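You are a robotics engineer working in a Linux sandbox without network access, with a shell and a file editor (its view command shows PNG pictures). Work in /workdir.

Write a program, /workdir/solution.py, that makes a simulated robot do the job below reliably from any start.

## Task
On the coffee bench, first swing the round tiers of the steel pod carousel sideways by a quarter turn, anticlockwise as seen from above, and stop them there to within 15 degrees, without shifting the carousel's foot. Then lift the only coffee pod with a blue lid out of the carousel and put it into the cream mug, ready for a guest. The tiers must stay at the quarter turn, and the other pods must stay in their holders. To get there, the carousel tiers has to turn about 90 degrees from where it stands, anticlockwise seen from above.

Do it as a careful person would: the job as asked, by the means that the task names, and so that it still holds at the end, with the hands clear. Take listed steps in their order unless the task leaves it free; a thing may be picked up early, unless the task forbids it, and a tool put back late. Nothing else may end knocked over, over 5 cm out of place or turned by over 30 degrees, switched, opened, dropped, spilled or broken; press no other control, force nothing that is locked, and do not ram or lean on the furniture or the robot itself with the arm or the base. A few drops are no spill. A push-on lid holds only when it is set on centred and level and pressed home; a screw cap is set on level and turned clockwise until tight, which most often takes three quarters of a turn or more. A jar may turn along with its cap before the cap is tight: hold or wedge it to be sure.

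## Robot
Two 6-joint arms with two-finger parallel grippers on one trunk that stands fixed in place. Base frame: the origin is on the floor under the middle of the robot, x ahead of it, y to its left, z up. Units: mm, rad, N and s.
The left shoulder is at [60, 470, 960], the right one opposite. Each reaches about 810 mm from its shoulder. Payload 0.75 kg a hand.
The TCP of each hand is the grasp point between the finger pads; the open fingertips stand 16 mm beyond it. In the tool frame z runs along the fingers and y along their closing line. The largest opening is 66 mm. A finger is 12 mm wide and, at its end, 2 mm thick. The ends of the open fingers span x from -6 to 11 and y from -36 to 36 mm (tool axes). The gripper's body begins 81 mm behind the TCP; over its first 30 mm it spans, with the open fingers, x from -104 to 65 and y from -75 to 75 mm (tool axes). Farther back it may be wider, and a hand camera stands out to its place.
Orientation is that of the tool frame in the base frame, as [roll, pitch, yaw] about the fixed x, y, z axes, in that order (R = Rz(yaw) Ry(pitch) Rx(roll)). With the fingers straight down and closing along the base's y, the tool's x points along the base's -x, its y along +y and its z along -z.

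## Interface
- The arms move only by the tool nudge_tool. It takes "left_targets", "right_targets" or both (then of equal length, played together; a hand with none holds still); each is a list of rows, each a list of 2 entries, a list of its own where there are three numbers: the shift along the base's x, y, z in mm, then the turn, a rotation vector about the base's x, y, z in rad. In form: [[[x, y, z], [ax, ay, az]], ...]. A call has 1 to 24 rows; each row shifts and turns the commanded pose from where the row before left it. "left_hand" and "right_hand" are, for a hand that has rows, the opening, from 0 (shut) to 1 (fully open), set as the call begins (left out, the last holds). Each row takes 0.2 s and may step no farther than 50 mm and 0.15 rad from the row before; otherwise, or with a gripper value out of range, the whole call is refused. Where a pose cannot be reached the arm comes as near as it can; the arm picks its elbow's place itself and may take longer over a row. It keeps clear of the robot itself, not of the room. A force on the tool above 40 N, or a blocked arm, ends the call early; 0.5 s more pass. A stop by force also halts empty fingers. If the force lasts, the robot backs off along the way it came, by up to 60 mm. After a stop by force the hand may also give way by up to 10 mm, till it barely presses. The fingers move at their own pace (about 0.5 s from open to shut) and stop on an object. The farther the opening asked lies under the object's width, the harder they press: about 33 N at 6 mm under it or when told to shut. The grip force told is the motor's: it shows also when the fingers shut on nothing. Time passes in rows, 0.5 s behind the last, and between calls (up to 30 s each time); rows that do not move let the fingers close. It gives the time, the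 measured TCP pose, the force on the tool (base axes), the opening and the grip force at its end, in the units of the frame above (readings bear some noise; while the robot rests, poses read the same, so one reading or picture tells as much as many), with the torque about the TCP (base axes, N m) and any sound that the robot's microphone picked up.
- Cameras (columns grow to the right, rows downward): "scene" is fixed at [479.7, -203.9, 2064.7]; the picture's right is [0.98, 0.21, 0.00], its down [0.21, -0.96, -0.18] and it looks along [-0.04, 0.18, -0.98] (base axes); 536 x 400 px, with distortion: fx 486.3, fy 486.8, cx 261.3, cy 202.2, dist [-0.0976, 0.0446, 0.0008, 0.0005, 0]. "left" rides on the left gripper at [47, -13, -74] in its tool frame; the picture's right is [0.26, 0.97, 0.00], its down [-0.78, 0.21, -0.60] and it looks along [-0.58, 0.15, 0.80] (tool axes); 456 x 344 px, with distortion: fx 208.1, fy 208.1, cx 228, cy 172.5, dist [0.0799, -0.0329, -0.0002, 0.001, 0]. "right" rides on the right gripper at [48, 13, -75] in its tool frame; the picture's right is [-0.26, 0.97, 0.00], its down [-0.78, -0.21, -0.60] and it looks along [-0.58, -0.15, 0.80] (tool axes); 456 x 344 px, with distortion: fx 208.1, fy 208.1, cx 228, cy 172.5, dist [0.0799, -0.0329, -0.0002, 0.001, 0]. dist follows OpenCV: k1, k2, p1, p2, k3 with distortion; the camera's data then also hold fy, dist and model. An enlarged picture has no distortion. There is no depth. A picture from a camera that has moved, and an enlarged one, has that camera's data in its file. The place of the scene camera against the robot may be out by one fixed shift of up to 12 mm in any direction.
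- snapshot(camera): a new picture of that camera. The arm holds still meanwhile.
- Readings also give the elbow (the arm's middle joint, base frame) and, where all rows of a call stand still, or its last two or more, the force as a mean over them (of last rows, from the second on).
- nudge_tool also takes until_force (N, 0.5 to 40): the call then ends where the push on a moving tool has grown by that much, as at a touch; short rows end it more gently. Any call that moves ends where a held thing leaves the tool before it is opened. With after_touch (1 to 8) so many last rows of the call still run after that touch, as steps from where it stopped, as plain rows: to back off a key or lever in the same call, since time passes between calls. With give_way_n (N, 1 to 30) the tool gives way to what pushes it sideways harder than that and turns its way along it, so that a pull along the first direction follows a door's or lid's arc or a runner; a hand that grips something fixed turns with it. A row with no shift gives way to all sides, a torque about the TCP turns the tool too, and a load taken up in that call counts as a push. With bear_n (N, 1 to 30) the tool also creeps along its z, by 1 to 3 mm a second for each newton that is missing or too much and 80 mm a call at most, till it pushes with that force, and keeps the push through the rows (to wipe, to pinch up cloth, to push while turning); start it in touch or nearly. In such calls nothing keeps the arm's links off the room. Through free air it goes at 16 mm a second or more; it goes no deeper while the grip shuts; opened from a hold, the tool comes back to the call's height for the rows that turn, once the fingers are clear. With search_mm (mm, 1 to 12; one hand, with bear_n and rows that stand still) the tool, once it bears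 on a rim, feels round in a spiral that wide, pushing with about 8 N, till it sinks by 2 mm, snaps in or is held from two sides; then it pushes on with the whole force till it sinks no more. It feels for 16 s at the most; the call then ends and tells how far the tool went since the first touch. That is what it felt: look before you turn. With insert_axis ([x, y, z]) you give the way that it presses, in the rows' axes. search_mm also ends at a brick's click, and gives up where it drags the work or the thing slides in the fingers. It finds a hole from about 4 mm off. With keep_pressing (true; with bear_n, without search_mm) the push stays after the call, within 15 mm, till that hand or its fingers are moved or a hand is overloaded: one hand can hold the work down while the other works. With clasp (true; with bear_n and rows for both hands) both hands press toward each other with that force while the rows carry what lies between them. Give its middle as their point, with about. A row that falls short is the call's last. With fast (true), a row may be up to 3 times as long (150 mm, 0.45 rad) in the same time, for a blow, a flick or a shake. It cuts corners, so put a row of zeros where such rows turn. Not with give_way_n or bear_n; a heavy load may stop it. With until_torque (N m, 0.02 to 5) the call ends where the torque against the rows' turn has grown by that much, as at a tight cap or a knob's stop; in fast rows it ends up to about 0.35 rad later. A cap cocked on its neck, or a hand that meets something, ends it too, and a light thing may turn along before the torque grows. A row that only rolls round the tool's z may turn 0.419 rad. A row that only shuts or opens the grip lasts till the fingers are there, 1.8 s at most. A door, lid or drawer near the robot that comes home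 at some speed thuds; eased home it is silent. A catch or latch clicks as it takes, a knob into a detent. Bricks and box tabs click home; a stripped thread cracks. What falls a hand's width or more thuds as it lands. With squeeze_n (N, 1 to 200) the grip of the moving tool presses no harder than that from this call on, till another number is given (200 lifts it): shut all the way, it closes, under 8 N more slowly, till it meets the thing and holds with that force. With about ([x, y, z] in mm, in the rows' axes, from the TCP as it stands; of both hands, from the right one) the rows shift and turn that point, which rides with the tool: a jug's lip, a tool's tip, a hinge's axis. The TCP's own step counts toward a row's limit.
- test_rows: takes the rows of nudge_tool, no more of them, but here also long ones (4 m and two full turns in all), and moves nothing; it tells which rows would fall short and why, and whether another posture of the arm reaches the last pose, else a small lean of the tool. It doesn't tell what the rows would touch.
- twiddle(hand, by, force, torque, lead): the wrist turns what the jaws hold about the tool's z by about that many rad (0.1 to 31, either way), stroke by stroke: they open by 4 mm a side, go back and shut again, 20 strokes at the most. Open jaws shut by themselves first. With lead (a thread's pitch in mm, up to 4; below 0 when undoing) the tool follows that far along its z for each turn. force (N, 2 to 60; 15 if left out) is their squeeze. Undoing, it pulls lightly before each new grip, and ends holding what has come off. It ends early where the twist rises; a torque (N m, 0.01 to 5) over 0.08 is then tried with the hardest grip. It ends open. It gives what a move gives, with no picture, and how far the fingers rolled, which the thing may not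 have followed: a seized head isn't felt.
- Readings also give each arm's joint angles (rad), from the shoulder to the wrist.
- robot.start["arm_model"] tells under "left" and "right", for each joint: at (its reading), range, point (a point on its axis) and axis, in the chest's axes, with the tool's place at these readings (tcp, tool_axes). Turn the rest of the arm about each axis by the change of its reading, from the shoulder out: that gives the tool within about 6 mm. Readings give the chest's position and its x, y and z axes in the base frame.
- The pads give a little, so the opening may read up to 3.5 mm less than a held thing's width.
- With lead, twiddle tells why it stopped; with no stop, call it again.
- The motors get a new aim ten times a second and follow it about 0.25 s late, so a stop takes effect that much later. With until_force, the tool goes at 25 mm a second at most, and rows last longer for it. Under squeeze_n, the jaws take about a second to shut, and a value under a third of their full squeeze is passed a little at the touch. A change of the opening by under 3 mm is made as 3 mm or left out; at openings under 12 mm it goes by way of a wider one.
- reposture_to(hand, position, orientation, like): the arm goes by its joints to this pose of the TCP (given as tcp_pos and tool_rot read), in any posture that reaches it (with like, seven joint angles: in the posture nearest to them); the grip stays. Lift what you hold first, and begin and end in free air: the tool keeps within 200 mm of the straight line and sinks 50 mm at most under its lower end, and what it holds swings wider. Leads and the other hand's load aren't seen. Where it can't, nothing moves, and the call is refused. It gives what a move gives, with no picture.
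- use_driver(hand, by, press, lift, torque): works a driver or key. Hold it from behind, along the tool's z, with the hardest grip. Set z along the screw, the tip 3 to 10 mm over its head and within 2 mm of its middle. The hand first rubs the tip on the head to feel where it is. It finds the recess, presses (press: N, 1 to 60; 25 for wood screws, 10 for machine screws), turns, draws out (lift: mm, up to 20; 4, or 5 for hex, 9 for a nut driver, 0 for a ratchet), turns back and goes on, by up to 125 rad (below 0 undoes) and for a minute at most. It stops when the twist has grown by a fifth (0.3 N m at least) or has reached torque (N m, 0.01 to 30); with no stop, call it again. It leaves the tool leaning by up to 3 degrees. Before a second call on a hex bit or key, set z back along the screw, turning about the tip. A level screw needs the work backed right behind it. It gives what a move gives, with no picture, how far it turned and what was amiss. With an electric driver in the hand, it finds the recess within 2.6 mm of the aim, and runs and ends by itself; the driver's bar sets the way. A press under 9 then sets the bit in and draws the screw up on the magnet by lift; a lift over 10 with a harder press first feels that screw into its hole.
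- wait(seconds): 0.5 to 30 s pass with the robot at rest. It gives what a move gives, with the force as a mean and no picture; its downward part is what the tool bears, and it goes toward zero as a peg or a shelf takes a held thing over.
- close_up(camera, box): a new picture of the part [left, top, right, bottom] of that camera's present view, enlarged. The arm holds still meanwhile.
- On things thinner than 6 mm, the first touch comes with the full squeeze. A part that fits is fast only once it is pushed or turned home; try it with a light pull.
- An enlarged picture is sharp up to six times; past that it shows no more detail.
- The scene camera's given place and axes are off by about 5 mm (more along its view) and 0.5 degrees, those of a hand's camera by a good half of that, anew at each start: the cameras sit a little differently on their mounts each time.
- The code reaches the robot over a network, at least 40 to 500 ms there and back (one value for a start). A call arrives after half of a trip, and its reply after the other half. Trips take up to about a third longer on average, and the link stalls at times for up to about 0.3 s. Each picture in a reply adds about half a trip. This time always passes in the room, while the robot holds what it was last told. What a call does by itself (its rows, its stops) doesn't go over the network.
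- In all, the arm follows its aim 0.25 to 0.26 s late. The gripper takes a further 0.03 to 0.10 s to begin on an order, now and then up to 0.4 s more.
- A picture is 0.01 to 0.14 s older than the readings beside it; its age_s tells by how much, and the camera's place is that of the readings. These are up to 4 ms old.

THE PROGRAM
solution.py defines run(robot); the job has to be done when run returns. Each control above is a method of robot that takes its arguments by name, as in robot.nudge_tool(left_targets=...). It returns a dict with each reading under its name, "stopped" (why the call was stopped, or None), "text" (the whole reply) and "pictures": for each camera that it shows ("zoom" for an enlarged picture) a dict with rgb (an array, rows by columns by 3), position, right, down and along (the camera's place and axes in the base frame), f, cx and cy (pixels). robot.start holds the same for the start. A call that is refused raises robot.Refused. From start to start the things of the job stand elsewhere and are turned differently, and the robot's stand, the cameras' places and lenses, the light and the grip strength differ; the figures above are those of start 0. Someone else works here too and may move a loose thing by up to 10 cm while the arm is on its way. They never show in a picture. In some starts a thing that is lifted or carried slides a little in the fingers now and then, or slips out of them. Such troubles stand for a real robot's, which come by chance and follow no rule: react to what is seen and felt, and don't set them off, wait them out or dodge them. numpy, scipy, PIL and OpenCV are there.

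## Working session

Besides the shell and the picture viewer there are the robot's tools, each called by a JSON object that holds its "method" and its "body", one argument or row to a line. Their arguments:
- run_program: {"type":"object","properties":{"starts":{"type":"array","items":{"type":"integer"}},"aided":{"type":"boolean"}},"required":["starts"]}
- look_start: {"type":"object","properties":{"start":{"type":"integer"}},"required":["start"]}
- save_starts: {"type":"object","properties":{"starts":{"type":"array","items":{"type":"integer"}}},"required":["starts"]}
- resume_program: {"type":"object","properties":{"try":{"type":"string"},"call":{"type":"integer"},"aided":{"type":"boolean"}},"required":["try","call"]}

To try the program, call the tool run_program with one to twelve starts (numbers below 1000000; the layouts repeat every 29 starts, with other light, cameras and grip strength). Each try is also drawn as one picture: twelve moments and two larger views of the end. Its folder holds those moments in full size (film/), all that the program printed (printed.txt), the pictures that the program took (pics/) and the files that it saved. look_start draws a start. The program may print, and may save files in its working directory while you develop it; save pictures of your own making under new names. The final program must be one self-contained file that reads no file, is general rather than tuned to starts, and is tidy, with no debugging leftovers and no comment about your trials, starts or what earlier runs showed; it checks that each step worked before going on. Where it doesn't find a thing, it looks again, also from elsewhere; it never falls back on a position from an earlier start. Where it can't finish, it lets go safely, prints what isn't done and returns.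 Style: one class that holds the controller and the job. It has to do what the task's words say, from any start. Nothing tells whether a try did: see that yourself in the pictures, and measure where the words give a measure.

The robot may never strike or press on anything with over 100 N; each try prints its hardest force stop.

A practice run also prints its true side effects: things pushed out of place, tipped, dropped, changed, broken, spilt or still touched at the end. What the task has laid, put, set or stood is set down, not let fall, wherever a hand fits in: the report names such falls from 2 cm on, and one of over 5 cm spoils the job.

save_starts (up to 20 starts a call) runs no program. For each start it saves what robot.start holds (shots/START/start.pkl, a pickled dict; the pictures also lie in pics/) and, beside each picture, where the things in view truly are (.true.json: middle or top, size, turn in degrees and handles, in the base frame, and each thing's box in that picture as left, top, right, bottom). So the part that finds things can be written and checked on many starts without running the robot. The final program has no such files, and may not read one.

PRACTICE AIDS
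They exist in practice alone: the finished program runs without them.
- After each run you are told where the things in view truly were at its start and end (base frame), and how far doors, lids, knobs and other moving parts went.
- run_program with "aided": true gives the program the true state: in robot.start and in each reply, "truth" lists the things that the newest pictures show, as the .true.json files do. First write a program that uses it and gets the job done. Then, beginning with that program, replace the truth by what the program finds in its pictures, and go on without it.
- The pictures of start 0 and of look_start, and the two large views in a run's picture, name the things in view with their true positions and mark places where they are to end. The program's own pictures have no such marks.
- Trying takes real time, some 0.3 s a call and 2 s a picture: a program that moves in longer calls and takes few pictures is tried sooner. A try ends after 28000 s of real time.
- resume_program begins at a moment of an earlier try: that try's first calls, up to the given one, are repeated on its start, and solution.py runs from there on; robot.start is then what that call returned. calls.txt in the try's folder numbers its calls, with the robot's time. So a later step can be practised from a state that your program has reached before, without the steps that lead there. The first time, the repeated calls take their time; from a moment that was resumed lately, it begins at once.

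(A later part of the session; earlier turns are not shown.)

{"method": "run_program", "body": {
  "starts": [494160,690085,63802,893638,482013,107247,306797,223858,715293,900169,477321,732348]
}}

```text
start 494160: the program ran to its end; ended at 204 s after 138 calls; force stops 0; side effects: none; picture: runs/022_start494160/film.png
truly, at the start (base frame, mm): carousel tiers middle [620.0, 15.0, 1019.0], turned to 0.0 degrees (shut 0.0, open 360.0); coffee pod middle [650.0, 61.0, 1109.0], turned -30.0 degrees; mug middle [490.0, -137.0, 977.0], turned 178.0 degrees; small cup button middle [513.0, 260.0, 1158.0], slid to -0.0 (shut 0.0, open 3.0); toaster cancel button middle [510.0, -565.0, 968.0], slid to -0.0 (shut 0.0, open 2.0); brass weight middle [500.0, -390.0, 955.0], turned -90.0 degrees; toaster browning dial middle [507.0, -625.0, 968.0], turned to 100.0 degrees (shut 0.0, open 250.0); sugar packet dish middle [550.0, 385.0, 960.0], turned -90.0 degrees; sugar packet middle [550.0, 385.0, 948.0], turned -82.0 degrees; toaster lever middle [615.0, -595.0, 1053.0], slid to -0.0 (shut 0.0, open 76.0); large cup button middle [513.0, 170.0, 1158.0], slid to -0.0 (shut 0.0, open 3.0); brewer lid middle [569.0, 215.0, 1205.0], turned to -0.0 degrees (shut 0.0, open 80.0); toaster middle [632.0, -595.0, 1025.0], turned -90.0 degrees; painted glass bowl middle [670.0, -340.0, 993.0], turned -90.0 degrees
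truly, at the end (base frame, mm): carousel tiers middle [620.0, 15.0, 1019.0], turned to 87.1 degrees (shut 0.0, open 360.0); coffee pod middle [505.0, -139.0, 959.0], turned 86.0 degrees; mug middle [490.0, -137.0, 977.0], turned 178.0 degrees; large cup button middle [513.0, 170.0, 1158.0], slid to -0.0 (shut 0.0, open 3.0); coffee pod middle [590.0, -31.0, 977.0], turned -123.0 degrees; coffee pod middle [595.0, 64.0, 977.0], turned 117.0 degrees; syrup pump middle [654.0, -115.0, 1276.0], slid to -0.0 (shut 0.0, open 20.0); brewer lid middle [569.0, 215.0, 1205.0], turned to -0.0 degrees (shut 0.0, open 80.0); small cup button middle [513.0, 260.0, 1158.0], slid to -0.0 (shut 0.0, open 3.0); coffee pod middle [645.0, -34.0, 977.0], turned -63.0 degrees; syrup bottle middle [670.0, -115.0, 1077.0], turned -90.0 degrees; pod carousel middle [620.0, 15.0, 1037.0], turned -90.0 degrees; coffee pod middle [650.0, 61.0, 977.0], turned 57.0 degrees; coffee pod middle [675.0, 12.0, 977.0], turned -3.0 degrees; pod coffee brewer middle [640.0, 215.0, 1076.0], turned -90.0 degrees; sugar packet dish middle [550.0, 385.0, 960.0], turned -90.0 degrees
truly, parts that move: carousel tiers turns from 0 (shut) to 360 (open) degrees: 0 at the start, 0 to 87.2 on the way, 87.1 at the end; small cup button slides from 0 (shut) to 3 (open) mm: -0 at the start, -0 to -0 on the way, -0 at the end; toaster cancel button slides from 0 (shut) to 2 (open) mm: -0 at the start, -0 to -0 on the way, -0 at the end; toaster browning dial turns from 0 (shut) to 250 (open) degrees: 100 at the start, 100 to 100 on the way, 100 at the end; toaster lever slides from 0 (shut) to 76 (open) mm: -0 at the start, -0 to -0 on the way, -0 at the end; large cup button slides from 0 (shut) to 3 (open) mm: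 -0 at the start, -0 to -0 on the way, -0 at the end; brewer lid turns from 0 (shut) to 80 (open) degrees: -0 at the start, -0 to -0 on the way, -0 at the end; syrup pump slides from 0 (shut) to 20 (open) mm: -0 at the start, -0 to -0 on the way, -0 at the end

start 690085: the program ran to its end; ended at 106 s after 85 calls; force stops 0; side effects: none; picture: runs/022_start690085/film.png
truly, at the start (base frame, mm): carousel tiers middle [570.0, 115.0, 1019.0], turned to 0.0 degrees (shut 0.0, open 360.0); coffee pod middle [600.0, 161.0, 1109.0], turned -30.0 degrees; mug middle [435.0, -20.0, 977.0], turned -171.0 degrees; small cup button middle [463.0, 360.0, 1158.0], slid to -0.0 (shut 0.0, open 3.0); toaster cancel button middle [460.0, -465.0, 968.0], slid to -0.0 (shut 0.0, open 2.0); toaster browning dial middle [457.0, -525.0, 968.0], turned to 100.0 degrees (shut 0.0, open 250.0); brewer lid middle [519.0, 315.0, 1205.0], turned to -0.0 degrees (shut 0.0, open 80.0); toaster lever middle [565.0, -495.0, 1053.0], slid to -0.0 (shut 0.0, open 76.0); sugar packet dish middle [500.0, 485.0, 960.0], turned -90.0 degrees; sugar packet middle [500.0, 485.0, 948.0], turned -82.0 degrees; brass weight middle [450.0, -290.0, 955.0], turned -90.0 degrees; toaster middle [582.0, -495.0, 1025.0], turned -90.0 degrees; pod coffee brewer middle [590.0, 315.0, 1076.0], turned -90.0 degrees; dark roast pouch middle [680.0, 485.0, 1065.0], turned -80.0 degrees; brewer water tank middle [681.0, 315.0, 1132.0], turned -90.0 degrees; painted glass bowl middle [620.0, -240.0, 993.0], turned -90.0 degrees
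truly, at the end (base frame, mm): carousel tiers middle [570.0, 115.0, 1019.0], turned to 85.8 degrees (shut 0.0, open 360.0); coffee pod middle [460.0, -20.0, 959.0], turned 17.0 degrees; mug middle [435.0, -20.0, 977.0], turned -171.0 degrees; small cup button middle [463.0, 360.0, 1158.0], slid to -0.0 (shut 0.0, open 3.0); toaster cancel button middle [460.0, -465.0, 968.0], slid to -0.0 (shut 0.0, open 2.0); brewer lid middle [519.0, 315.0, 1205.0], turned to -0.0 degrees (shut 0.0, open 80.0); toaster browning dial middle [457.0, -525.0, 968.0], turned to 100.0 degrees (shut 0.0, open 250.0); toaster lever middle [565.0, -495.0, 1053.0], slid to -0.0 (shut 0.0, open 76.0); coffee pod middle [546.0, 165.0, 977.0], turned 116.0 degrees; coffee pod middle [539.0, 69.0, 977.0], turned -124.0 degrees; brass weight middle [450.0, -290.0, 955.0], turned -90.0 degrees; toaster middle [582.0, -495.0, 1025.0], turned -90.0 degrees; pod carousel middle [570.0, 115.0, 1037.0], turned -90.0 degrees; coffee pod middle [601.0, 161.0, 977.0], turned 56.0 degrees; coffee pod middle [594.0, 65.0, 977.0], turned -64.0 degrees; syrup pump middle [604.0, -15.0, 1276.0], slid to -0.0 (shut 0.0, open 20.0)
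truly, parts that move: carousel tiers turns from 0 (shut) to 360 (open) degrees: 0 at the start, 0 to 85.9 on the way, 85.8 at the end; small cup button slides from 0 (shut) to 3 (open) mm: -0 at the start, -0 to -0 on the way, -0 at the end; toaster cancel button slides from 0 (shut) to 2 (open) mm: -0 at the start, -0 to -0 on the way, -0 at the end; toaster browning dial turns from 0 (shut) to 250 (open) degrees: 100 at the start, 100 to 100 on the way, 100 at the end; brewer lid turns from 0 (shut) to 80 (open) degrees: -0 at the start, -0 to -0 on the way, -0 at the end; toaster lever slides from 0 (shut) to 76 (open) mm: -0 at the start, -0 to -0 on the way, -0 at the end; syrup pump slides from 0 (shut) to 20 (open) mm: -0 at the start, -0 to -0 on the way, -0 at the end

start 63802: the program ran to its end; ended at 113 s after 85 calls; force stops 0; side effects: none; picture: runs/022_start63802/film.png
truly, at the start (base frame, mm): carousel tiers middle [570.0, 65.0, 1019.0], turned to 0.0 degrees (shut 0.0, open 360.0); coffee pod middle [600.0, 111.0, 1109.0], turned -30.0 degrees; mug middle [464.0, -101.0, 977.0], turned -163.0 degrees; toaster cancel button middle [460.0, -515.0, 968.0], slid to -0.0 (shut 0.0, open 2.0); toaster browning dial middle [457.0, -575.0, 968.0], turned to 100.0 degrees (shut 0.0, open 250.0); sugar packet dish middle [500.0, 435.0, 960.0], turned -90.0 degrees; brass weight middle [450.0, -340.0, 955.0], turned -90.0 degrees; sugar packet middle [500.0, 435.0, 948.0], turned -82.0 degrees; toaster lever middle [565.0, -545.0, 1053.0], slid to -0.0 (shut 0.0, open 76.0); large cup button middle [463.0, 220.0, 1158.0], slid to -0.0 (shut 0.0, open 3.0); brewer lid middle [519.0, 265.0, 1205.0], turned to -0.0 degrees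 (shut 0.0, open 80.0); toaster middle [582.0, -545.0, 1025.0], turned -90.0 degrees; pod coffee brewer middle [590.0, 265.0, 1076.0], turned -90.0 degrees; dark roast pouch middle [680.0, 435.0, 1065.0], turned -80.0 degrees; painted glass bowl middle [620.0, -290.0, 993.0], turned -90.0 degrees; brewer water tank middle [681.0, 265.0, 1132.0], turned -90.0 degrees
truly, at the end (base frame, mm): carousel tiers middle [570.0, 65.0, 1019.0], turned to 90.5 degrees (shut 0.0, open 360.0); coffee pod middle [486.0, -92.0, 959.0], turned 18.0 degrees; mug middle [464.0, -101.0, 977.0], turned -163.0 degrees; large cup button middle [463.0, 220.0, 1158.0], slid to -0.0 (shut 0.0, open 3.0); toaster cancel button middle [460.0, -515.0, 968.0], slid to -0.0 (shut 0.0, open 2.0); toaster browning dial middle [457.0, -575.0, 968.0], turned to 100.0 degrees (shut 0.0, open 250.0); brewer lid middle [519.0, 265.0, 1205.0], turned to -0.0 degrees (shut 0.0, open 80.0); brass weight middle [450.0, -340.0, 955.0], turned -90.0 degrees; toaster lever middle [565.0, -545.0, 1053.0], slid to -0.0 (shut 0.0, open 76.0); coffee pod middle [542.0, 112.0, 977.0], turned 121.0 degrees; coffee pod middle [543.0, 17.0, 977.0], turned -119.0 degrees; toaster middle [582.0, -545.0, 1025.0], turned -90.0 degrees; syrup pump middle [604.0, -65.0, 1276.0], slid to -0.0 (shut 0.0, open 20.0); coffee pod middle [597.0, 113.0, 977.0], turned 61.0 degrees; pod carousel middle [570.0, 65.0, 1037.0], turned -90.0 degrees; coffee pod middle [598.0, 18.0, 977.0], turned -59.0 degrees
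truly, parts that move: carousel tiers turns from 0 (shut) to 360 (open) degrees: 0 at the start, 0 to 90.6 on the way, 90.5 at the end; toaster cancel button slides from 0 (shut) to 2 (open) mm: -0 at the start, -0 to -0 on the way, -0 at the end; toaster browning dial turns from 0 (shut) to 250 (open) degrees: 100 at the start, 100 to 100 on the way, 100 at the end; toaster lever slides from 0 (shut) to 76 (open) mm: -0 at the start, -0 to -0 on the way, -0 at the end; large cup button slides from 0 (shut) to 3 (open) mm: -0 at the start, -0 to -0 on the way, -0 at the end; brewer lid turns from 0 (shut) to 80 (open) degrees: -0 at the start, -0 to -0 on the way, -0 at the end; syrup pump slides from 0 (shut) to 20 (open) mm: -0 at the start, -0 to -0 on the way, -0 at the end

start 893638: the program ran to its end; ended at 122 s after 97 calls; force stops 0; side effects: none; picture: runs/022_start893638/film.png
truly, at the start (base frame, mm): carousel tiers middle [620.0, 115.0, 1019.0], turned to 0.0 degrees (shut 0.0, open 360.0); coffee pod middle [650.0, 161.0, 1109.0], turned -30.0 degrees; mug middle [530.0, -59.0, 977.0], turned -12.0 degrees; small cup button middle [513.0, 360.0, 1158.0], slid to -0.0 (shut 0.0, open 3.0); toaster cancel button middle [510.0, -465.0, 968.0], slid to -0.0 (shut 0.0, open 2.0); toaster browning dial middle [507.0, -525.0, 968.0], turned to 100.0 degrees (shut 0.0, open 250.0); brewer lid middle [569.0, 315.0, 1205.0], turned to -0.0 degrees (shut 0.0, open 80.0); sugar packet dish middle [550.0, 485.0, 960.0], turned -90.0 degrees; sugar packet middle [550.0, 485.0, 948.0], turned -82.0 degrees; toaster lever middle [615.0, -495.0, 1053.0], slid to -0.0 (shut 0.0, open 76.0); brass weight middle [500.0, -290.0,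 955.0], turned -90.0 degrees; toaster middle [632.0, -495.0, 1025.0], turned -90.0 degrees; pod coffee brewer middle [640.0, 315.0, 1076.0], turned -90.0 degrees; dark roast pouch middle [730.0, 485.0, 1065.0], turned -80.0 degrees
truly, at the end (base frame, mm): carousel tiers middle [620.0, 115.0, 1019.0], turned to 88.2 degrees (shut 0.0, open 360.0); coffee pod middle [517.0, -48.0, 959.0], turned 40.0 degrees; mug middle [530.0, -59.0, 977.0], turned -12.0 degrees; brewer lid middle [569.0, 315.0, 1205.0], turned to -0.0 degrees (shut 0.0, open 80.0); coffee pod middle [594.0, 163.0, 977.0], turned 118.0 degrees; toaster cancel button middle [510.0, -465.0, 968.0], slid to -0.0 (shut 0.0, open 2.0); toaster browning dial middle [507.0, -525.0, 968.0], turned to 100.0 degrees (shut 0.0, open 250.0); coffee pod middle [591.0, 68.0, 977.0], turned -122.0 degrees; syrup pump middle [654.0, -15.0, 1276.0], slid to -0.0 (shut 0.0, open 20.0); coffee pod middle [649.0, 162.0, 977.0], turned 58.0 degrees; pod carousel middle [620.0, 115.0, 1037.0], turned -90.0 degrees; coffee pod middle [646.0, 67.0, 977.0], turned -62.0 degrees; toaster lever middle [615.0, -495.0, 1053.0], slid to -0.0 (shut 0.0, open 76.0); pod coffee brewer middle [640.0, 315.0, 1076.0], turned -90.0 degrees; coffee pod middle [675.0, 113.0, 977.0], turned -2.0 degrees; syrup bottle middle [670.0, -15.0, 1077.0], turned -90.0 degrees
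truly, parts that move: carousel tiers turns from 0 (shut) to 360 (open) degrees: 0 at the start, 0 to 88.2 on the way, 88.2 at the end; small cup button slides from 0 (shut) to 3 (open) mm: -0 at the start, -0 to -0 on the way, -0 at the end; toaster cancel button slides from 0 (shut) to 2 (open) mm: -0 at the start, -0 to -0 on the way, -0 at the end; toaster browning dial turns from 0 (shut) to 250 (open) degrees: 100 at the start, 100 to 100 on the way, 100 at the end; brewer lid turns from 0 (shut) to 80 (open) degrees: -0 at the start, -0 to -0 on the way, -0 at the end; toaster lever slides from 0 (shut) to 76 (open) mm: -0 at the start, -0 to -0 on the way, -0 at the end; syrup pump slides from 0 (shut) to 20 (open) mm: -0 at the start, -0 to -0 on the way, -0 at the end

start 482013: the program ran to its end; ended at 128 s after 90 calls; force stops 0; side effects: none; picture: runs/022_start482013/film.png
truly, at the start (base frame, mm): carousel tiers middle [520.0, 115.0, 1019.0], turned to 0.0 degrees (shut 0.0, open 360.0); coffee pod middle [550.0, 161.0, 1109.0], turned -30.0 degrees; mug middle [393.0, -119.0, 977.0], turned -106.0 degrees; large cup button middle [413.0, 270.0, 1158.0], slid to -0.0 (shut 0.0, open 3.0); toaster cancel button middle [410.0, -465.0, 968.0], slid to -0.0 (shut 0.0, open 2.0); toaster browning dial middle [407.0, -525.0, 968.0], turned to 100.0 degrees (shut 0.0, open 250.0); toaster lever middle [515.0, -495.0, 1053.0], slid to -0.0 (shut 0.0, open 76.0); brewer lid middle [469.0, 315.0, 1205.0], turned to -0.0 degrees (shut 0.0, open 80.0); toaster middle [532.0, -495.0, 1025.0], turned -90.0 degrees; brass weight middle [400.0, -290.0, 955.0], turned -90.0 degrees; coffee pod middle [472.0, 142.0, 977.0],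 turned 150.0 degrees; coffee pod middle [472.0, 87.0, 977.0], turned -150.0 degrees; syrup pump middle [554.0, -15.0, 1276.0], slid to -0.0 (shut 0.0, open 20.0); coffee pod middle [520.0, 60.0, 977.0], turned -90.0 degrees; pod coffee brewer middle [540.0, 315.0, 1076.0], turned -90.0 degrees; pod carousel middle [520.0, 115.0, 1037.0], turned -90.0 degrees
truly, at the end (base frame, mm): carousel tiers middle [520.0, 115.0, 1019.0], turned to 86.9 degrees (shut 0.0, open 360.0); coffee pod middle [397.0, -102.0, 959.0], turned -8.0 degrees; mug middle [393.0, -119.0, 977.0], turned -106.0 degrees; large cup button middle [413.0, 270.0, 1158.0], slid to -0.0 (shut 0.0, open 3.0); toaster cancel button middle [410.0, -465.0, 968.0], slid to -0.0 (shut 0.0, open 2.0); toaster browning dial middle [407.0, -525.0, 968.0], turned to 100.0 degrees (shut 0.0, open 250.0); toaster lever middle [515.0, -495.0, 1053.0], slid to -0.0 (shut 0.0, open 76.0); brewer lid middle [469.0, 315.0, 1205.0], turned to -0.0 degrees (shut 0.0, open 80.0); toaster middle [532.0, -495.0, 1025.0], turned -90.0 degrees; coffee pod middle [490.0, 69.0, 977.0], turned -123.0 degrees; coffee pod middle [495.0, 164.0, 977.0], turned 117.0 degrees; brass weight middle [400.0, -290.0, 955.0], turned -90.0 degrees; syrup pump middle [554.0, -15.0, 1276.0], slid to -0.0 (shut 0.0, open 20.0); coffee pod middle [545.0, 66.0, 977.0], turned -63.0 degrees; pod carousel middle [520.0, 115.0, 1037.0], turned -90.0 degrees; coffee pod middle [550.0, 161.0, 977.0], turned 57.0 degrees
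truly, parts that move: carousel tiers turns from 0 (shut) to 360 (open) degrees: 0 at the start, 0 to 87.9 on the way, 86.9 at the end; large cup button slides from 0 (shut) to 3 (open) mm: -0 at the start, -0 to -0 on the way, -0 at the end; toaster cancel button slides from 0 (shut) to 2 (open) mm: -0 at the start, -0 to -0 on the way, -0 at the end; toaster browning dial turns from 0 (shut) to 250 (open) degrees: 100 at the start, 100 to 100 on the way, 100 at the end; toaster lever slides from 0 (shut) to 76 (open) mm: -0 at the start, -0 to -0 on the way, -0 at the end; brewer lid turns from 0 (shut) to 80 (open) degrees: -0 at the start, -0 to -0 on the way, -0 at the end; syrup pump slides from 0 (shut) to 20 (open) mm: -0 at the start, -0 to -0 on the way, -0 at the end

start 107247: the program ran to its end; ended at 118 s after 75 calls; force stops 0; side effects: none; picture: runs/022_start107247/film.png
truly, at the start (base frame, mm): carousel tiers middle [520.0, 115.0, 1019.0], turned to 0.0 degrees (shut 0.0, open 360.0); coffee pod middle [550.0, 161.0, 1109.0], turned -30.0 degrees; mug middle [388.0, -115.0, 977.0], turned -100.0 degrees; toaster cancel button middle [410.0, -465.0, 968.0], slid to -0.0 (shut 0.0, open 2.0); toaster browning dial middle [407.0, -525.0, 968.0], turned to 100.0 degrees (shut 0.0, open 250.0); brewer lid middle [469.0, 315.0, 1205.0], turned to -0.0 degrees (shut 0.0, open 80.0); toaster lever middle [515.0, -495.0, 1053.0], slid to -0.0 (shut 0.0, open 76.0); sugar packet dish middle [450.0, 485.0, 960.0], turned -90.0 degrees; sugar packet middle [450.0, 485.0, 948.0], turned -82.0 degrees; toaster middle [532.0, -495.0, 1025.0], turned -90.0 degrees; brass weight middle [400.0, -290.0, 955.0], turned -90.0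 degrees; pod coffee brewer middle [540.0, 315.0, 1076.0], turned -90.0 degrees; dark roast pouch middle [630.0, 485.0, 1065.0], turned -80.0 degrees; brewer water tank middle [631.0, 315.0, 1132.0], turned -90.0 degrees; painted glass bowl middle [570.0, -240.0, 993.0], turned -90.0 degrees; coffee pod middle [472.0, 142.0, 977.0], turned 150.0 degrees
truly, at the end (base frame, mm): carousel tiers middle [520.0, 115.0, 1019.0], turned to 89.6 degrees (shut 0.0, open 360.0); coffee pod middle [388.0, -91.0, 959.0], turned -17.0 degrees; mug middle [388.0, -115.0, 977.0], turned -100.0 degrees; toaster cancel button middle [410.0, -465.0, 968.0], slid to -0.0 (shut 0.0, open 2.0); toaster browning dial middle [407.0, -525.0, 968.0], turned to 100.0 degrees (shut 0.0, open 250.0); toaster lever middle [515.0, -495.0, 1053.0], slid to -0.0 (shut 0.0, open 76.0); toaster middle [532.0, -495.0, 1025.0], turned -90.0 degrees; brewer lid middle [469.0, 315.0, 1205.0], turned to -0.0 degrees (shut 0.0, open 80.0); brass weight middle [400.0, -290.0, 955.0], turned -90.0 degrees; coffee pod middle [493.0, 163.0, 977.0], turned 120.0 degrees; coffee pod middle [492.0, 68.0, 977.0], turned -120.0 degrees; syrup pump middle [554.0, -15.0, 1276.0], slid to -0.0 (shut 0.0, open 20.0); pod carousel middle [520.0, 115.0, 1037.0], turned -90.0 degrees; coffee pod middle [548.0, 162.0, 977.0], turned 60.0 degrees; coffee pod middle [547.0, 67.0, 977.0], turned -60.0 degrees; syrup bottle middle [570.0, -15.0, 1077.0], turned -90.0 degrees
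truly, parts that move: carousel tiers turns from 0 (shut) to 360 (open) degrees: 0 at the start, 0 to 89.7 on the way, 89.6 at the end; toaster cancel button slides from 0 (shut) to 2 (open) mm: -0 at the start, -0 to -0 on the way, -0 at the end; toaster browning dial turns from 0 (shut) to 250 (open) degrees: 100 at the start, 100 to 100 on the way, 100 at the end; brewer lid turns from 0 (shut) to 80 (open) degrees: -0 at the start, -0 to -0 on the way, -0 at the end; toaster lever slides from 0 (shut) to 76 (open) mm: -0 at the start, -0 to -0 on the way, -0 at the end; syrup pump slides from 0 (shut) to 20 (open) mm: -0 at the start, -0 to -0 on the way, -0 at the end

start 306797: the program ran to its end; ended at 96 s after 76 calls; force stops 0; side effects: none; picture: runs/022_start306797/film.png
truly, at the start (base frame, mm): carousel tiers middle [570.0, 65.0, 1019.0], turned to 0.0 degrees (shut 0.0, open 360.0); coffee pod middle [600.0, 111.0, 1109.0], turned -30.0 degrees; mug middle [433.0, -106.0, 977.0], turned -129.0 degrees; small cup button middle [463.0, 310.0, 1158.0], slid to -0.0 (shut 0.0, open 3.0); toaster cancel button middle [460.0, -515.0, 968.0], slid to -0.0 (shut 0.0, open 2.0); toaster browning dial middle [457.0, -575.0, 968.0], turned to 100.0 degrees (shut 0.0, open 250.0); sugar packet dish middle [500.0, 435.0, 960.0], turned -90.0 degrees; sugar packet middle [500.0, 435.0, 948.0], turned -82.0 degrees; brass weight middle [450.0, -340.0, 955.0], turned -90.0 degrees; toaster lever middle [565.0, -545.0, 1053.0], slid to -0.0 (shut 0.0, open 76.0); brewer lid middle [519.0, 265.0, 1205.0], turned to -0.0 degrees (shut 0.0, open 80.0); toaster middle [582.0, -545.0, 1025.0], turned -90.0 degrees; pod coffee brewer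 middle [590.0, 265.0, 1076.0], turned -90.0 degrees; dark roast pouch middle [680.0, 435.0, 1065.0], turned -80.0 degrees; painted glass bowl middle [620.0, -290.0, 993.0], turned -90.0 degrees; brewer water tank middle [681.0, 265.0, 1132.0], turned -90.0 degrees
truly, at the end (base frame, mm): carousel tiers middle [570.0, 65.0, 1019.0], turned to 91.0 degrees (shut 0.0, open 360.0); coffee pod middle [440.0, -89.0, 959.0], turned 8.0 degrees; mug middle [433.0, -106.0, 977.0], turned -129.0 degrees; toaster cancel button middle [460.0, -515.0, 968.0], slid to -0.0 (shut 0.0, open 2.0); toaster browning dial middle [457.0, -575.0, 968.0], turned to 100.0 degrees (shut 0.0, open 250.0); small cup button middle [463.0, 310.0, 1158.0], slid to -0.0 (shut 0.0, open 3.0); brewer lid middle [519.0, 265.0, 1205.0], turned to -0.0 degrees (shut 0.0, open 80.0); brass weight middle [450.0, -340.0, 955.0], turned -90.0 degrees; toaster lever middle [565.0, -545.0, 1053.0], slid to -0.0 (shut 0.0, open 76.0); coffee pod middle [542.0, 112.0, 977.0], turned 121.0 degrees; coffee pod middle [543.0, 17.0, 977.0], turned -119.0 degrees; toaster middle [582.0, -545.0, 1025.0], turned -90.0 degrees; syrup pump middle [604.0, -65.0, 1276.0], slid to -0.0 (shut 0.0, open 20.0); pod carousel middle [570.0, 65.0, 1037.0], turned -90.0 degrees; coffee pod middle [597.0, 113.0, 977.0], turned 61.0 degrees; coffee pod middle [598.0, 18.0, 977.0], turned -59.0 degrees
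truly, parts that move: carousel tiers turns from 0 (shut) to 360 (open) degrees: 0 at the start, 0 to 91.1 on the way, 91 at the end; small cup button slides from 0 (shut) to 3 (open) mm: -0 at the start, -0 to -0 on the way, -0 at the end; toaster cancel button slides from 0 (shut) to 2 (open) mm: -0 at the start, -0 to -0 on the way, -0 at the end; toaster browning dial turns from 0 (shut) to 250 (open) degrees: 100 at the start, 100 to 100 on the way, 100 at the end; toaster lever slides from 0 (shut) to 76 (open) mm: -0 at the start, -0 to -0 on the way, -0 at the end; brewer lid turns from 0 (shut) to 80 (open) degrees: -0 at the start, -0 to -0 on the way, -0 at the end; syrup pump slides from 0 (shut) to 20 (open) mm: -0 at the start, -0 to -0 on the way, -0 at the end

start 223858: the program ran to its end; ended at 134 s after 99 calls; force stops 0; side effects: none; picture: runs/022_start223858/film.png
truly, at the start (base frame, mm): carousel tiers middle [620.0, 65.0, 1019.0], turned to 0.0 degrees (shut 0.0, open 360.0); coffee pod middle [650.0, 111.0, 1109.0], turned -30.0 degrees; mug middle [491.0, -103.0, 977.0], turned -162.0 degrees; toaster cancel button middle [510.0, -515.0, 968.0], slid to -0.0 (shut 0.0, open 2.0); toaster browning dial middle [507.0, -575.0, 968.0], turned to 100.0 degrees (shut 0.0, open 250.0); brass weight middle [500.0, -340.0, 955.0], turned -90.0 degrees; sugar packet dish middle [550.0, 435.0, 960.0], turned -90.0 degrees; sugar packet middle [550.0, 435.0, 948.0], turned -82.0 degrees; toaster lever middle [615.0, -545.0, 1053.0], slid to -0.0 (shut 0.0, open 76.0); brewer lid middle [569.0, 265.0, 1205.0], turned to -0.0 degrees (shut 0.0, open 80.0); toaster middle [632.0, -545.0, 1025.0], turned -90.0 degrees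; pod coffee brewer middle [640.0, 265.0, 1076.0], turned -90.0 degrees; painted glass bowl middle [670.0, -290.0, 993.0], turned -90.0 degrees; dark roast pouch middle [730.0, 435.0, 1065.0], turned -80.0 degrees
truly, at the end (base frame, mm): carousel tiers middle [620.0, 65.0, 1019.0], turned to 91.1 degrees (shut 0.0, open 360.0); coffee pod middle [508.0, -98.0, 959.0], turned 27.0 degrees; mug middle [491.0, -103.0, 977.0], turned -162.0 degrees; brewer lid middle [569.0, 265.0, 1205.0], turned to -0.0 degrees (shut 0.0, open 80.0); toaster cancel button middle [510.0, -515.0, 968.0], slid to -0.0 (shut 0.0, open 2.0); coffee pod middle [592.0, 112.0, 977.0], turned 121.0 degrees; toaster browning dial middle [507.0, -575.0, 968.0], turned to 100.0 degrees (shut 0.0, open 250.0); coffee pod middle [593.0, 17.0, 977.0], turned -119.0 degrees; brass weight middle [500.0, -340.0, 955.0], turned -90.0 degrees; syrup pump middle [654.0, -65.0, 1276.0], slid to -0.0 (shut 0.0, open 20.0); toaster lever middle [615.0, -545.0, 1053.0], slid to -0.0 (shut 0.0, open 76.0); pod carousel middle [620.0, 65.0, 1037.0], turned -90.0 degrees; coffee pod middle [647.0, 113.0, 977.0], turned 61.0 degrees; coffee pod middle [649.0, 18.0, 977.0], turned -59.0 degrees; syrup bottle middle [670.0, -65.0, 1077.0], turned -90.0 degrees; coffee pod middle [675.0, 66.0, 977.0], turned 1.0 degrees
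truly, parts that move: carousel tiers turns from 0 (shut) to 360 (open) degrees: 0 at the start, 0 to 91.3 on the way, 91.1 at the end; toaster cancel button slides from 0 (shut) to 2 (open) mm: -0 at the start, -0 to -0 on the way, -0 at the end; toaster browning dial turns from 0 (shut) to 250 (open) degrees: 100 at the start, 100 to 100 on the way, 100 at the end; toaster lever slides from 0 (shut) to 76 (open) mm: -0 at the start, -0 to -0 on the way, -0 at the end; brewer lid turns from 0 (shut) to 80 (open) degrees: -0 at the start, -0 to -0 on the way, -0 at the end; syrup pump slides from 0 (shut) to 20 (open) mm: -0 at the start, -0 to -0 on the way, -0 at the end

start 715293: the program ran to its end; ended at 118 s after 84 calls; force stops 0; side effects: none; picture: runs/022_start715293/film.png
truly, at the start (base frame, mm): carousel tiers middle [520.0, 115.0, 1019.0], turned to 0.0 degrees (shut 0.0, open 360.0); coffee pod middle [550.0, 161.0, 1109.0], turned -30.0 degrees; mug middle [383.0, -108.0, 977.0], turned 68.0 degrees; toaster cancel button middle [410.0, -465.0, 968.0], slid to -0.0 (shut 0.0, open 2.0); toaster browning dial middle [407.0, -525.0, 968.0], turned to 100.0 degrees (shut 0.0, open 250.0); brewer lid middle [469.0, 315.0, 1205.0], turned to -0.0 degrees (shut 0.0, open 80.0); toaster lever middle [515.0, -495.0, 1053.0], slid to -0.0 (shut 0.0, open 76.0); sugar packet dish middle [450.0, 485.0, 960.0], turned -90.0 degrees; sugar packet middle [450.0, 485.0, 948.0], turned -82.0 degrees; toaster middle [532.0, -495.0, 1025.0], turned -90.0 degrees; brass weight middle [400.0, -290.0, 955.0], turned -90.0 degrees; pod coffee brewer middle [540.0, 315.0, 1076.0], turned -90.0 degrees; dark roast pouch middle [630.0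, 485.0, 1065.0], turned -80.0 degrees; brewer water tank middle [631.0, 315.0, 1132.0], turned -90.0 degrees; painted glass bowl middle [570.0, -240.0, 993.0], turned -90.0 degrees; coffee pod middle [472.0, 142.0, 977.0], turned 150.0 degrees
truly, at the end (base frame, mm): carousel tiers middle [520.0, 115.0, 1019.0], turned to 88.8 degrees (shut 0.0, open 360.0); coffee pod middle [378.0, -116.0, 959.0], turned -14.0 degrees; mug middle [383.0, -108.0, 977.0], turned 68.0 degrees; toaster cancel button middle [410.0, -465.0, 968.0], slid to -0.0 (shut 0.0, open 2.0); toaster browning dial middle [407.0, -525.0, 968.0], turned to 100.0 degrees (shut 0.0, open 250.0); toaster lever middle [515.0, -495.0, 1053.0], slid to -0.0 (shut 0.0, open 76.0); brewer lid middle [469.0, 315.0, 1205.0], turned to -0.0 degrees (shut 0.0, open 80.0); toaster middle [532.0, -495.0, 1025.0], turned -90.0 degrees; brass weight middle [400.0, -290.0, 955.0], turned -90.0 degrees; coffee pod middle [494.0, 163.0, 977.0], turned 119.0 degrees; coffee pod middle [492.0, 68.0, 977.0], turned -121.0 degrees; syrup pump middle [554.0, -15.0, 1276.0], slid to -0.0 (shut 0.0, open 20.0); pod carousel middle [520.0, 115.0, 1037.0], turned -90.0 degrees; coffee pod middle [549.0, 162.0, 977.0], turned 59.0 degrees; coffee pod middle [547.0, 67.0, 977.0], turned -61.0 degrees; pod coffee brewer middle [540.0, 315.0, 1076.0], turned -90.0 degrees
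truly, parts that move: carousel tiers turns from 0 (shut) to 360 (open) degrees: 0 at the start, 0 to 89.5 on the way, 88.8 at the end; toaster cancel button slides from 0 (shut) to 2 (open) mm: -0 at the start, -0 to -0 on the way, -0 at the end; toaster browning dial turns from 0 (shut) to 250 (open) degrees: 100 at the start, 100 to 100 on the way, 100 at the end; brewer lid turns from 0 (shut) to 80 (open) degrees: -0 at the start, -0 to -0 on the way, -0 at the end; toaster lever slides from 0 (shut) to 76 (open) mm: -0 at the start, -0 to -0 on the way, -0 at the end; large cup button slides from 0 (shut) to 3 (open) mm: -0 at the start, -0 to -0 on the way, -0 at the end; syrup pump slides from 0 (shut) to 20 (open) mm: -0 at the start, -0 to -0 on the way, -0 at the end

start 900169: the program ran to its end; ended at 114 s after 89 calls; force stops 0; side effects: none; picture: runs/022_start900169/film.png
truly, at the start (base frame, mm): carousel tiers middle [570.0, 65.0, 1019.0], turned to 0.0 degrees (shut 0.0, open 360.0); coffee pod middle [600.0, 111.0, 1109.0], turned -30.0 degrees; mug middle [441.0, -119.0, 977.0], turned 178.0 degrees; small cup button middle [463.0, 310.0, 1158.0], slid to -0.0 (shut 0.0, open 3.0); toaster cancel button middle [460.0, -515.0, 968.0], slid to -0.0 (shut 0.0, open 2.0); toaster browning dial middle [457.0, -575.0, 968.0], turned to 100.0 degrees (shut 0.0, open 250.0); sugar packet dish middle [500.0, 435.0, 960.0], turned -90.0 degrees; sugar packet middle [500.0, 435.0, 948.0], turned -82.0 degrees; brass weight middle [450.0, -340.0, 955.0], turned -90.0 degrees; toaster lever middle [565.0, -545.0, 1053.0], slid to -0.0 (shut 0.0, open 76.0); brewer lid middle [519.0, 265.0, 1205.0], turned to -0.0 degrees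 (shut 0.0, open 80.0); toaster middle [582.0, -545.0, 1025.0], turned -90.0 degrees; pod coffee brewer middle [590.0, 265.0, 1076.0], turned -90.0 degrees; dark roast pouch middle [680.0, 435.0, 1065.0], turned -80.0 degrees; painted glass bowl middle [620.0, -290.0, 993.0], turned -90.0 degrees; brewer water tank middle [681.0, 265.0, 1132.0], turned -90.0 degrees
truly, at the end (base frame, mm): carousel tiers middle [570.0, 65.0, 1019.0], turned to 90.1 degrees (shut 0.0, open 360.0); coffee pod middle [450.0, -112.0, 961.0], turned -1.0 degrees; mug middle [441.0, -120.0, 977.0], turned 178.0 degrees; toaster cancel button middle [460.0, -515.0, 968.0], slid to -0.0 (shut 0.0, open 2.0); toaster browning dial middle [457.0, -575.0, 968.0], turned to 100.0 degrees (shut 0.0, open 250.0); brewer lid middle [519.0, 265.0, 1205.0], turned to -0.0 degrees (shut 0.0, open 80.0); small cup button middle [463.0, 310.0, 1158.0], slid to -0.0 (shut 0.0, open 3.0); brass weight middle [450.0, -340.0, 955.0], turned -90.0 degrees; toaster lever middle [565.0, -545.0, 1053.0], slid to -0.0 (shut 0.0, open 76.0); coffee pod middle [542.0, 113.0, 977.0], turned 120.0 degrees; coffee pod middle [543.0, 17.0, 977.0], turned -120.0 degrees; syrup pump middle [604.0, -65.0, 1276.0], slid to -0.0 (shut 0.0, open 20.0); toaster middle [582.0, -545.0, 1025.0], turned -90.0 degrees; pod carousel middle [570.0, 65.0, 1037.0], turned -90.0 degrees; coffee pod middle [597.0, 113.0, 977.0], turned 60.0 degrees; coffee pod middle [598.0, 17.0, 977.0], turned -60.0 degrees
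truly, parts that move: carousel tiers turns from 0 (shut) to 360 (open) degrees: 0 at the start, 0 to 90.1 on the way, 90.1 at the end; small cup button slides from 0 (shut) to 3 (open) mm: -0 at the start, -0 to -0 on the way, -0 at the end; toaster cancel button slides from 0 (shut) to 2 (open) mm: -0 at the start, -0 to -0 on the way, -0 at the end; toaster browning dial turns from 0 (shut) to 250 (open) degrees: 100 at the start, 100 to 100 on the way, 100 at the end; toaster lever slides from 0 (shut) to 76 (open) mm: -0 at the start, -0 to -0 on the way, -0 at the end; brewer lid turns from 0 (shut) to 80 (open) degrees: -0 at the start, -0 to -0 on the way, -0 at the end; syrup pump slides from 0 (shut) to 20 (open) mm: -0 at the start, -0 to -0 on the way, -0 at the end

start 477321: the program ran to its end; ended at 105 s after 84 calls; force stops 0; side effects: none; picture: runs/022_start477321/film.png
truly, at the start (base frame, mm): carousel tiers middle [520.0, 115.0, 1019.0], turned to 0.0 degrees (shut 0.0, open 360.0); coffee pod middle [550.0, 161.0, 1109.0], turned -30.0 degrees; mug middle [421.0, -55.0, 977.0], turned 93.0 degrees; large cup button middle [413.0, 270.0, 1158.0], slid to -0.0 (shut 0.0, open 3.0); brewer lid middle [469.0, 315.0, 1205.0], turned to -0.0 degrees (shut 0.0, open 80.0); toaster cancel button middle [410.0, -465.0, 968.0], slid to -0.0 (shut 0.0, open 2.0); toaster browning dial middle [407.0, -525.0, 968.0], turned to 100.0 degrees (shut 0.0, open 250.0); toaster lever middle [515.0, -495.0, 1053.0], slid to -0.0 (shut 0.0, open 76.0); toaster middle [532.0, -495.0, 1025.0], turned -90.0 degrees; brass weight middle [400.0, -290.0, 955.0], turned -90.0 degrees; coffee pod middle [472.0, 142.0, 977.0], turned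 150.0 degrees; coffee pod middle [472.0, 87.0, 977.0], turned -150.0 degrees; pod coffee brewer middle [540.0, 315.0, 1076.0], turned -90.0 degrees; syrup pump middle [554.0, -15.0, 1276.0], slid to -0.0 (shut 0.0, open 20.0); coffee pod middle [520.0, 60.0, 977.0], turned -90.0 degrees; pod carousel middle [520.0, 115.0, 1037.0], turned -90.0 degrees
truly, at the end (base frame, mm): carousel tiers middle [520.0, 115.0, 1019.0], turned to 90.5 degrees (shut 0.0, open 360.0); coffee pod middle [420.0, -71.0, 959.0], turned 11.0 degrees; mug middle [421.0, -55.0, 977.0], turned 93.0 degrees; large cup button middle [413.0, 270.0, 1158.0], slid to -0.0 (shut 0.0, open 3.0); toaster cancel button middle [410.0, -465.0, 968.0], slid to -0.0 (shut 0.0, open 2.0); toaster browning dial middle [407.0, -525.0, 968.0], turned to 100.0 degrees (shut 0.0, open 250.0); toaster lever middle [515.0, -495.0, 1053.0], slid to -0.0 (shut 0.0, open 76.0); brewer lid middle [469.0, 315.0, 1205.0], turned to -0.0 degrees (shut 0.0, open 80.0); toaster middle [532.0, -495.0, 1025.0], turned -90.0 degrees; coffee pod middle [492.0, 162.0, 977.0], turned 121.0 degrees; coffee pod middle [493.0, 67.0, 977.0], turned -119.0 degrees; brass weight middle [400.0, -290.0, 955.0], turned -90.0 degrees; syrup pump middle [554.0, -15.0, 1276.0], slid to -0.0 (shut 0.0, open 20.0); pod carousel middle [520.0, 115.0, 1037.0], turned -90.0 degrees; coffee pod middle [547.0, 163.0, 977.0], turned 61.0 degrees; coffee pod middle [548.0, 68.0, 977.0], turned -59.0 degrees
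truly, parts that move: carousel tiers turns from 0 (shut) to 360 (open) degrees: 0 at the start, 0 to 90.8 on the way, 90.5 at the end; large cup button slides from 0 (shut) to 3 (open) mm: -0 at the start, -0 to -0 on the way, -0 at the end; brewer lid turns from 0 (shut) to 80 (open) degrees: -0 at the start, -0 to -0 on the way, -0 at the end; toaster cancel button slides from 0 (shut) to 2 (open) mm: -0 at the start, -0 to -0 on the way, -0 at the end; toaster browning dial turns from 0 (shut) to 250 (open) degrees: 100 at the start, 100 to 100 on the way, 100 at the end; toaster lever slides from 0 (shut) to 76 (open) mm: -0 at the start, -0 to -0 on the way, -0 at the end; syrup pump slides from 0 (shut) to 20 (open) mm: -0 at the start, -0 to -0 on the way, -0 at the end

start 732348: the program ran to its end; ended at 153 s after 98 calls; force stops 0; side effects: none; picture: runs/022_start732348/film.png
truly, at the start (base frame, mm): carousel tiers middle [570.0, 115.0, 1019.0], turned to 0.0 degrees (shut 0.0, open 360.0); coffee pod middle [600.0, 161.0, 1109.0], turned -30.0 degrees; mug middle [452.0, -63.0, 977.0], turned -13.0 degrees; toaster cancel button middle [460.0, -465.0, 968.0], slid to -0.0 (shut 0.0, open 2.0); toaster browning dial middle [457.0, -525.0, 968.0], turned to 100.0 degrees (shut 0.0, open 250.0); brewer lid middle [519.0, 315.0, 1205.0], turned to -0.0 degrees (shut 0.0, open 80.0); toaster lever middle [565.0, -495.0, 1053.0], slid to -0.0 (shut 0.0, open 76.0); sugar packet dish middle [500.0, 485.0, 960.0], turned -90.0 degrees; sugar packet middle [500.0, 485.0, 948.0], turned -82.0 degrees; brass weight middle [450.0, -290.0, 955.0], turned -90.0 degrees; toaster middle [582.0, -495.0, 1025.0], turned -90.0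 degrees; pod coffee brewer middle [590.0, 315.0, 1076.0], turned -90.0 degrees; dark roast pouch middle [680.0, 485.0, 1065.0], turned -80.0 degrees; brewer water tank middle [681.0, 315.0, 1132.0], turned -90.0 degrees; painted glass bowl middle [620.0, -240.0, 993.0], turned -90.0 degrees; coffee pod middle [522.0, 142.0, 977.0], turned 150.0 degrees
truly, at the end (base frame, mm): carousel tiers middle [570.0, 115.0, 1019.0], turned to 90.7 degrees (shut 0.0, open 360.0); coffee pod middle [443.0, -62.0, 959.0], turned 0.0 degrees; mug middle [452.0, -63.0, 977.0], turned -13.0 degrees; toaster cancel button middle [460.0, -465.0, 968.0], slid to -0.0 (shut 0.0, open 2.0); toaster browning dial middle [457.0, -525.0, 968.0], turned to 100.0 degrees (shut 0.0, open 250.0); brewer lid middle [519.0, 315.0, 1205.0], turned to -0.0 degrees (shut 0.0, open 80.0); toaster lever middle [565.0, -495.0, 1053.0], slid to -0.0 (shut 0.0, open 76.0); coffee pod middle [542.0, 162.0, 977.0], turned 121.0 degrees; coffee pod middle [543.0, 67.0, 977.0], turned -119.0 degrees; brass weight middle [450.0, -290.0, 955.0], turned -90.0 degrees; toaster middle [582.0, -495.0, 1025.0], turned -90.0 degrees; syrup pump middle [604.0, -15.0, 1276.0], slid to -0.0 (shut 0.0, open 20.0); coffee pod middle [597.0, 163.0, 977.0], turned 61.0 degrees; pod carousel middle [570.0, 115.0, 1037.0], turned -90.0 degrees; coffee pod middle [598.0, 68.0, 977.0], turned -59.0 degrees; pod coffee brewer middle [590.0, 315.0, 1076.0], turned -90.0 degrees
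truly, parts that move: carousel tiers turns from 0 (shut) to 360 (open) degrees: 0 at the start, 0 to 90.7 on the way, 90.7 at the end; toaster cancel button slides from 0 (shut) to 2 (open) mm: -0 at the start, -0 to -0 on the way, -0 at the end; toaster browning dial turns from 0 (shut) to 250 (open) degrees: 100 at the start, 100 to 100 on the way, 100 at the end; brewer lid turns from 0 (shut) to 80 (open) degrees: -0 at the start, -0 to -0 on the way, -0 at the end; toaster lever slides from 0 (shut) to 76 (open) mm: -0 at the start, -0 to -0 on the way, -0 at the end; syrup pump slides from 0 (shut) to 20 (open) mm: -0 at the start, -0 to -0 on the way, -0 at the end
```

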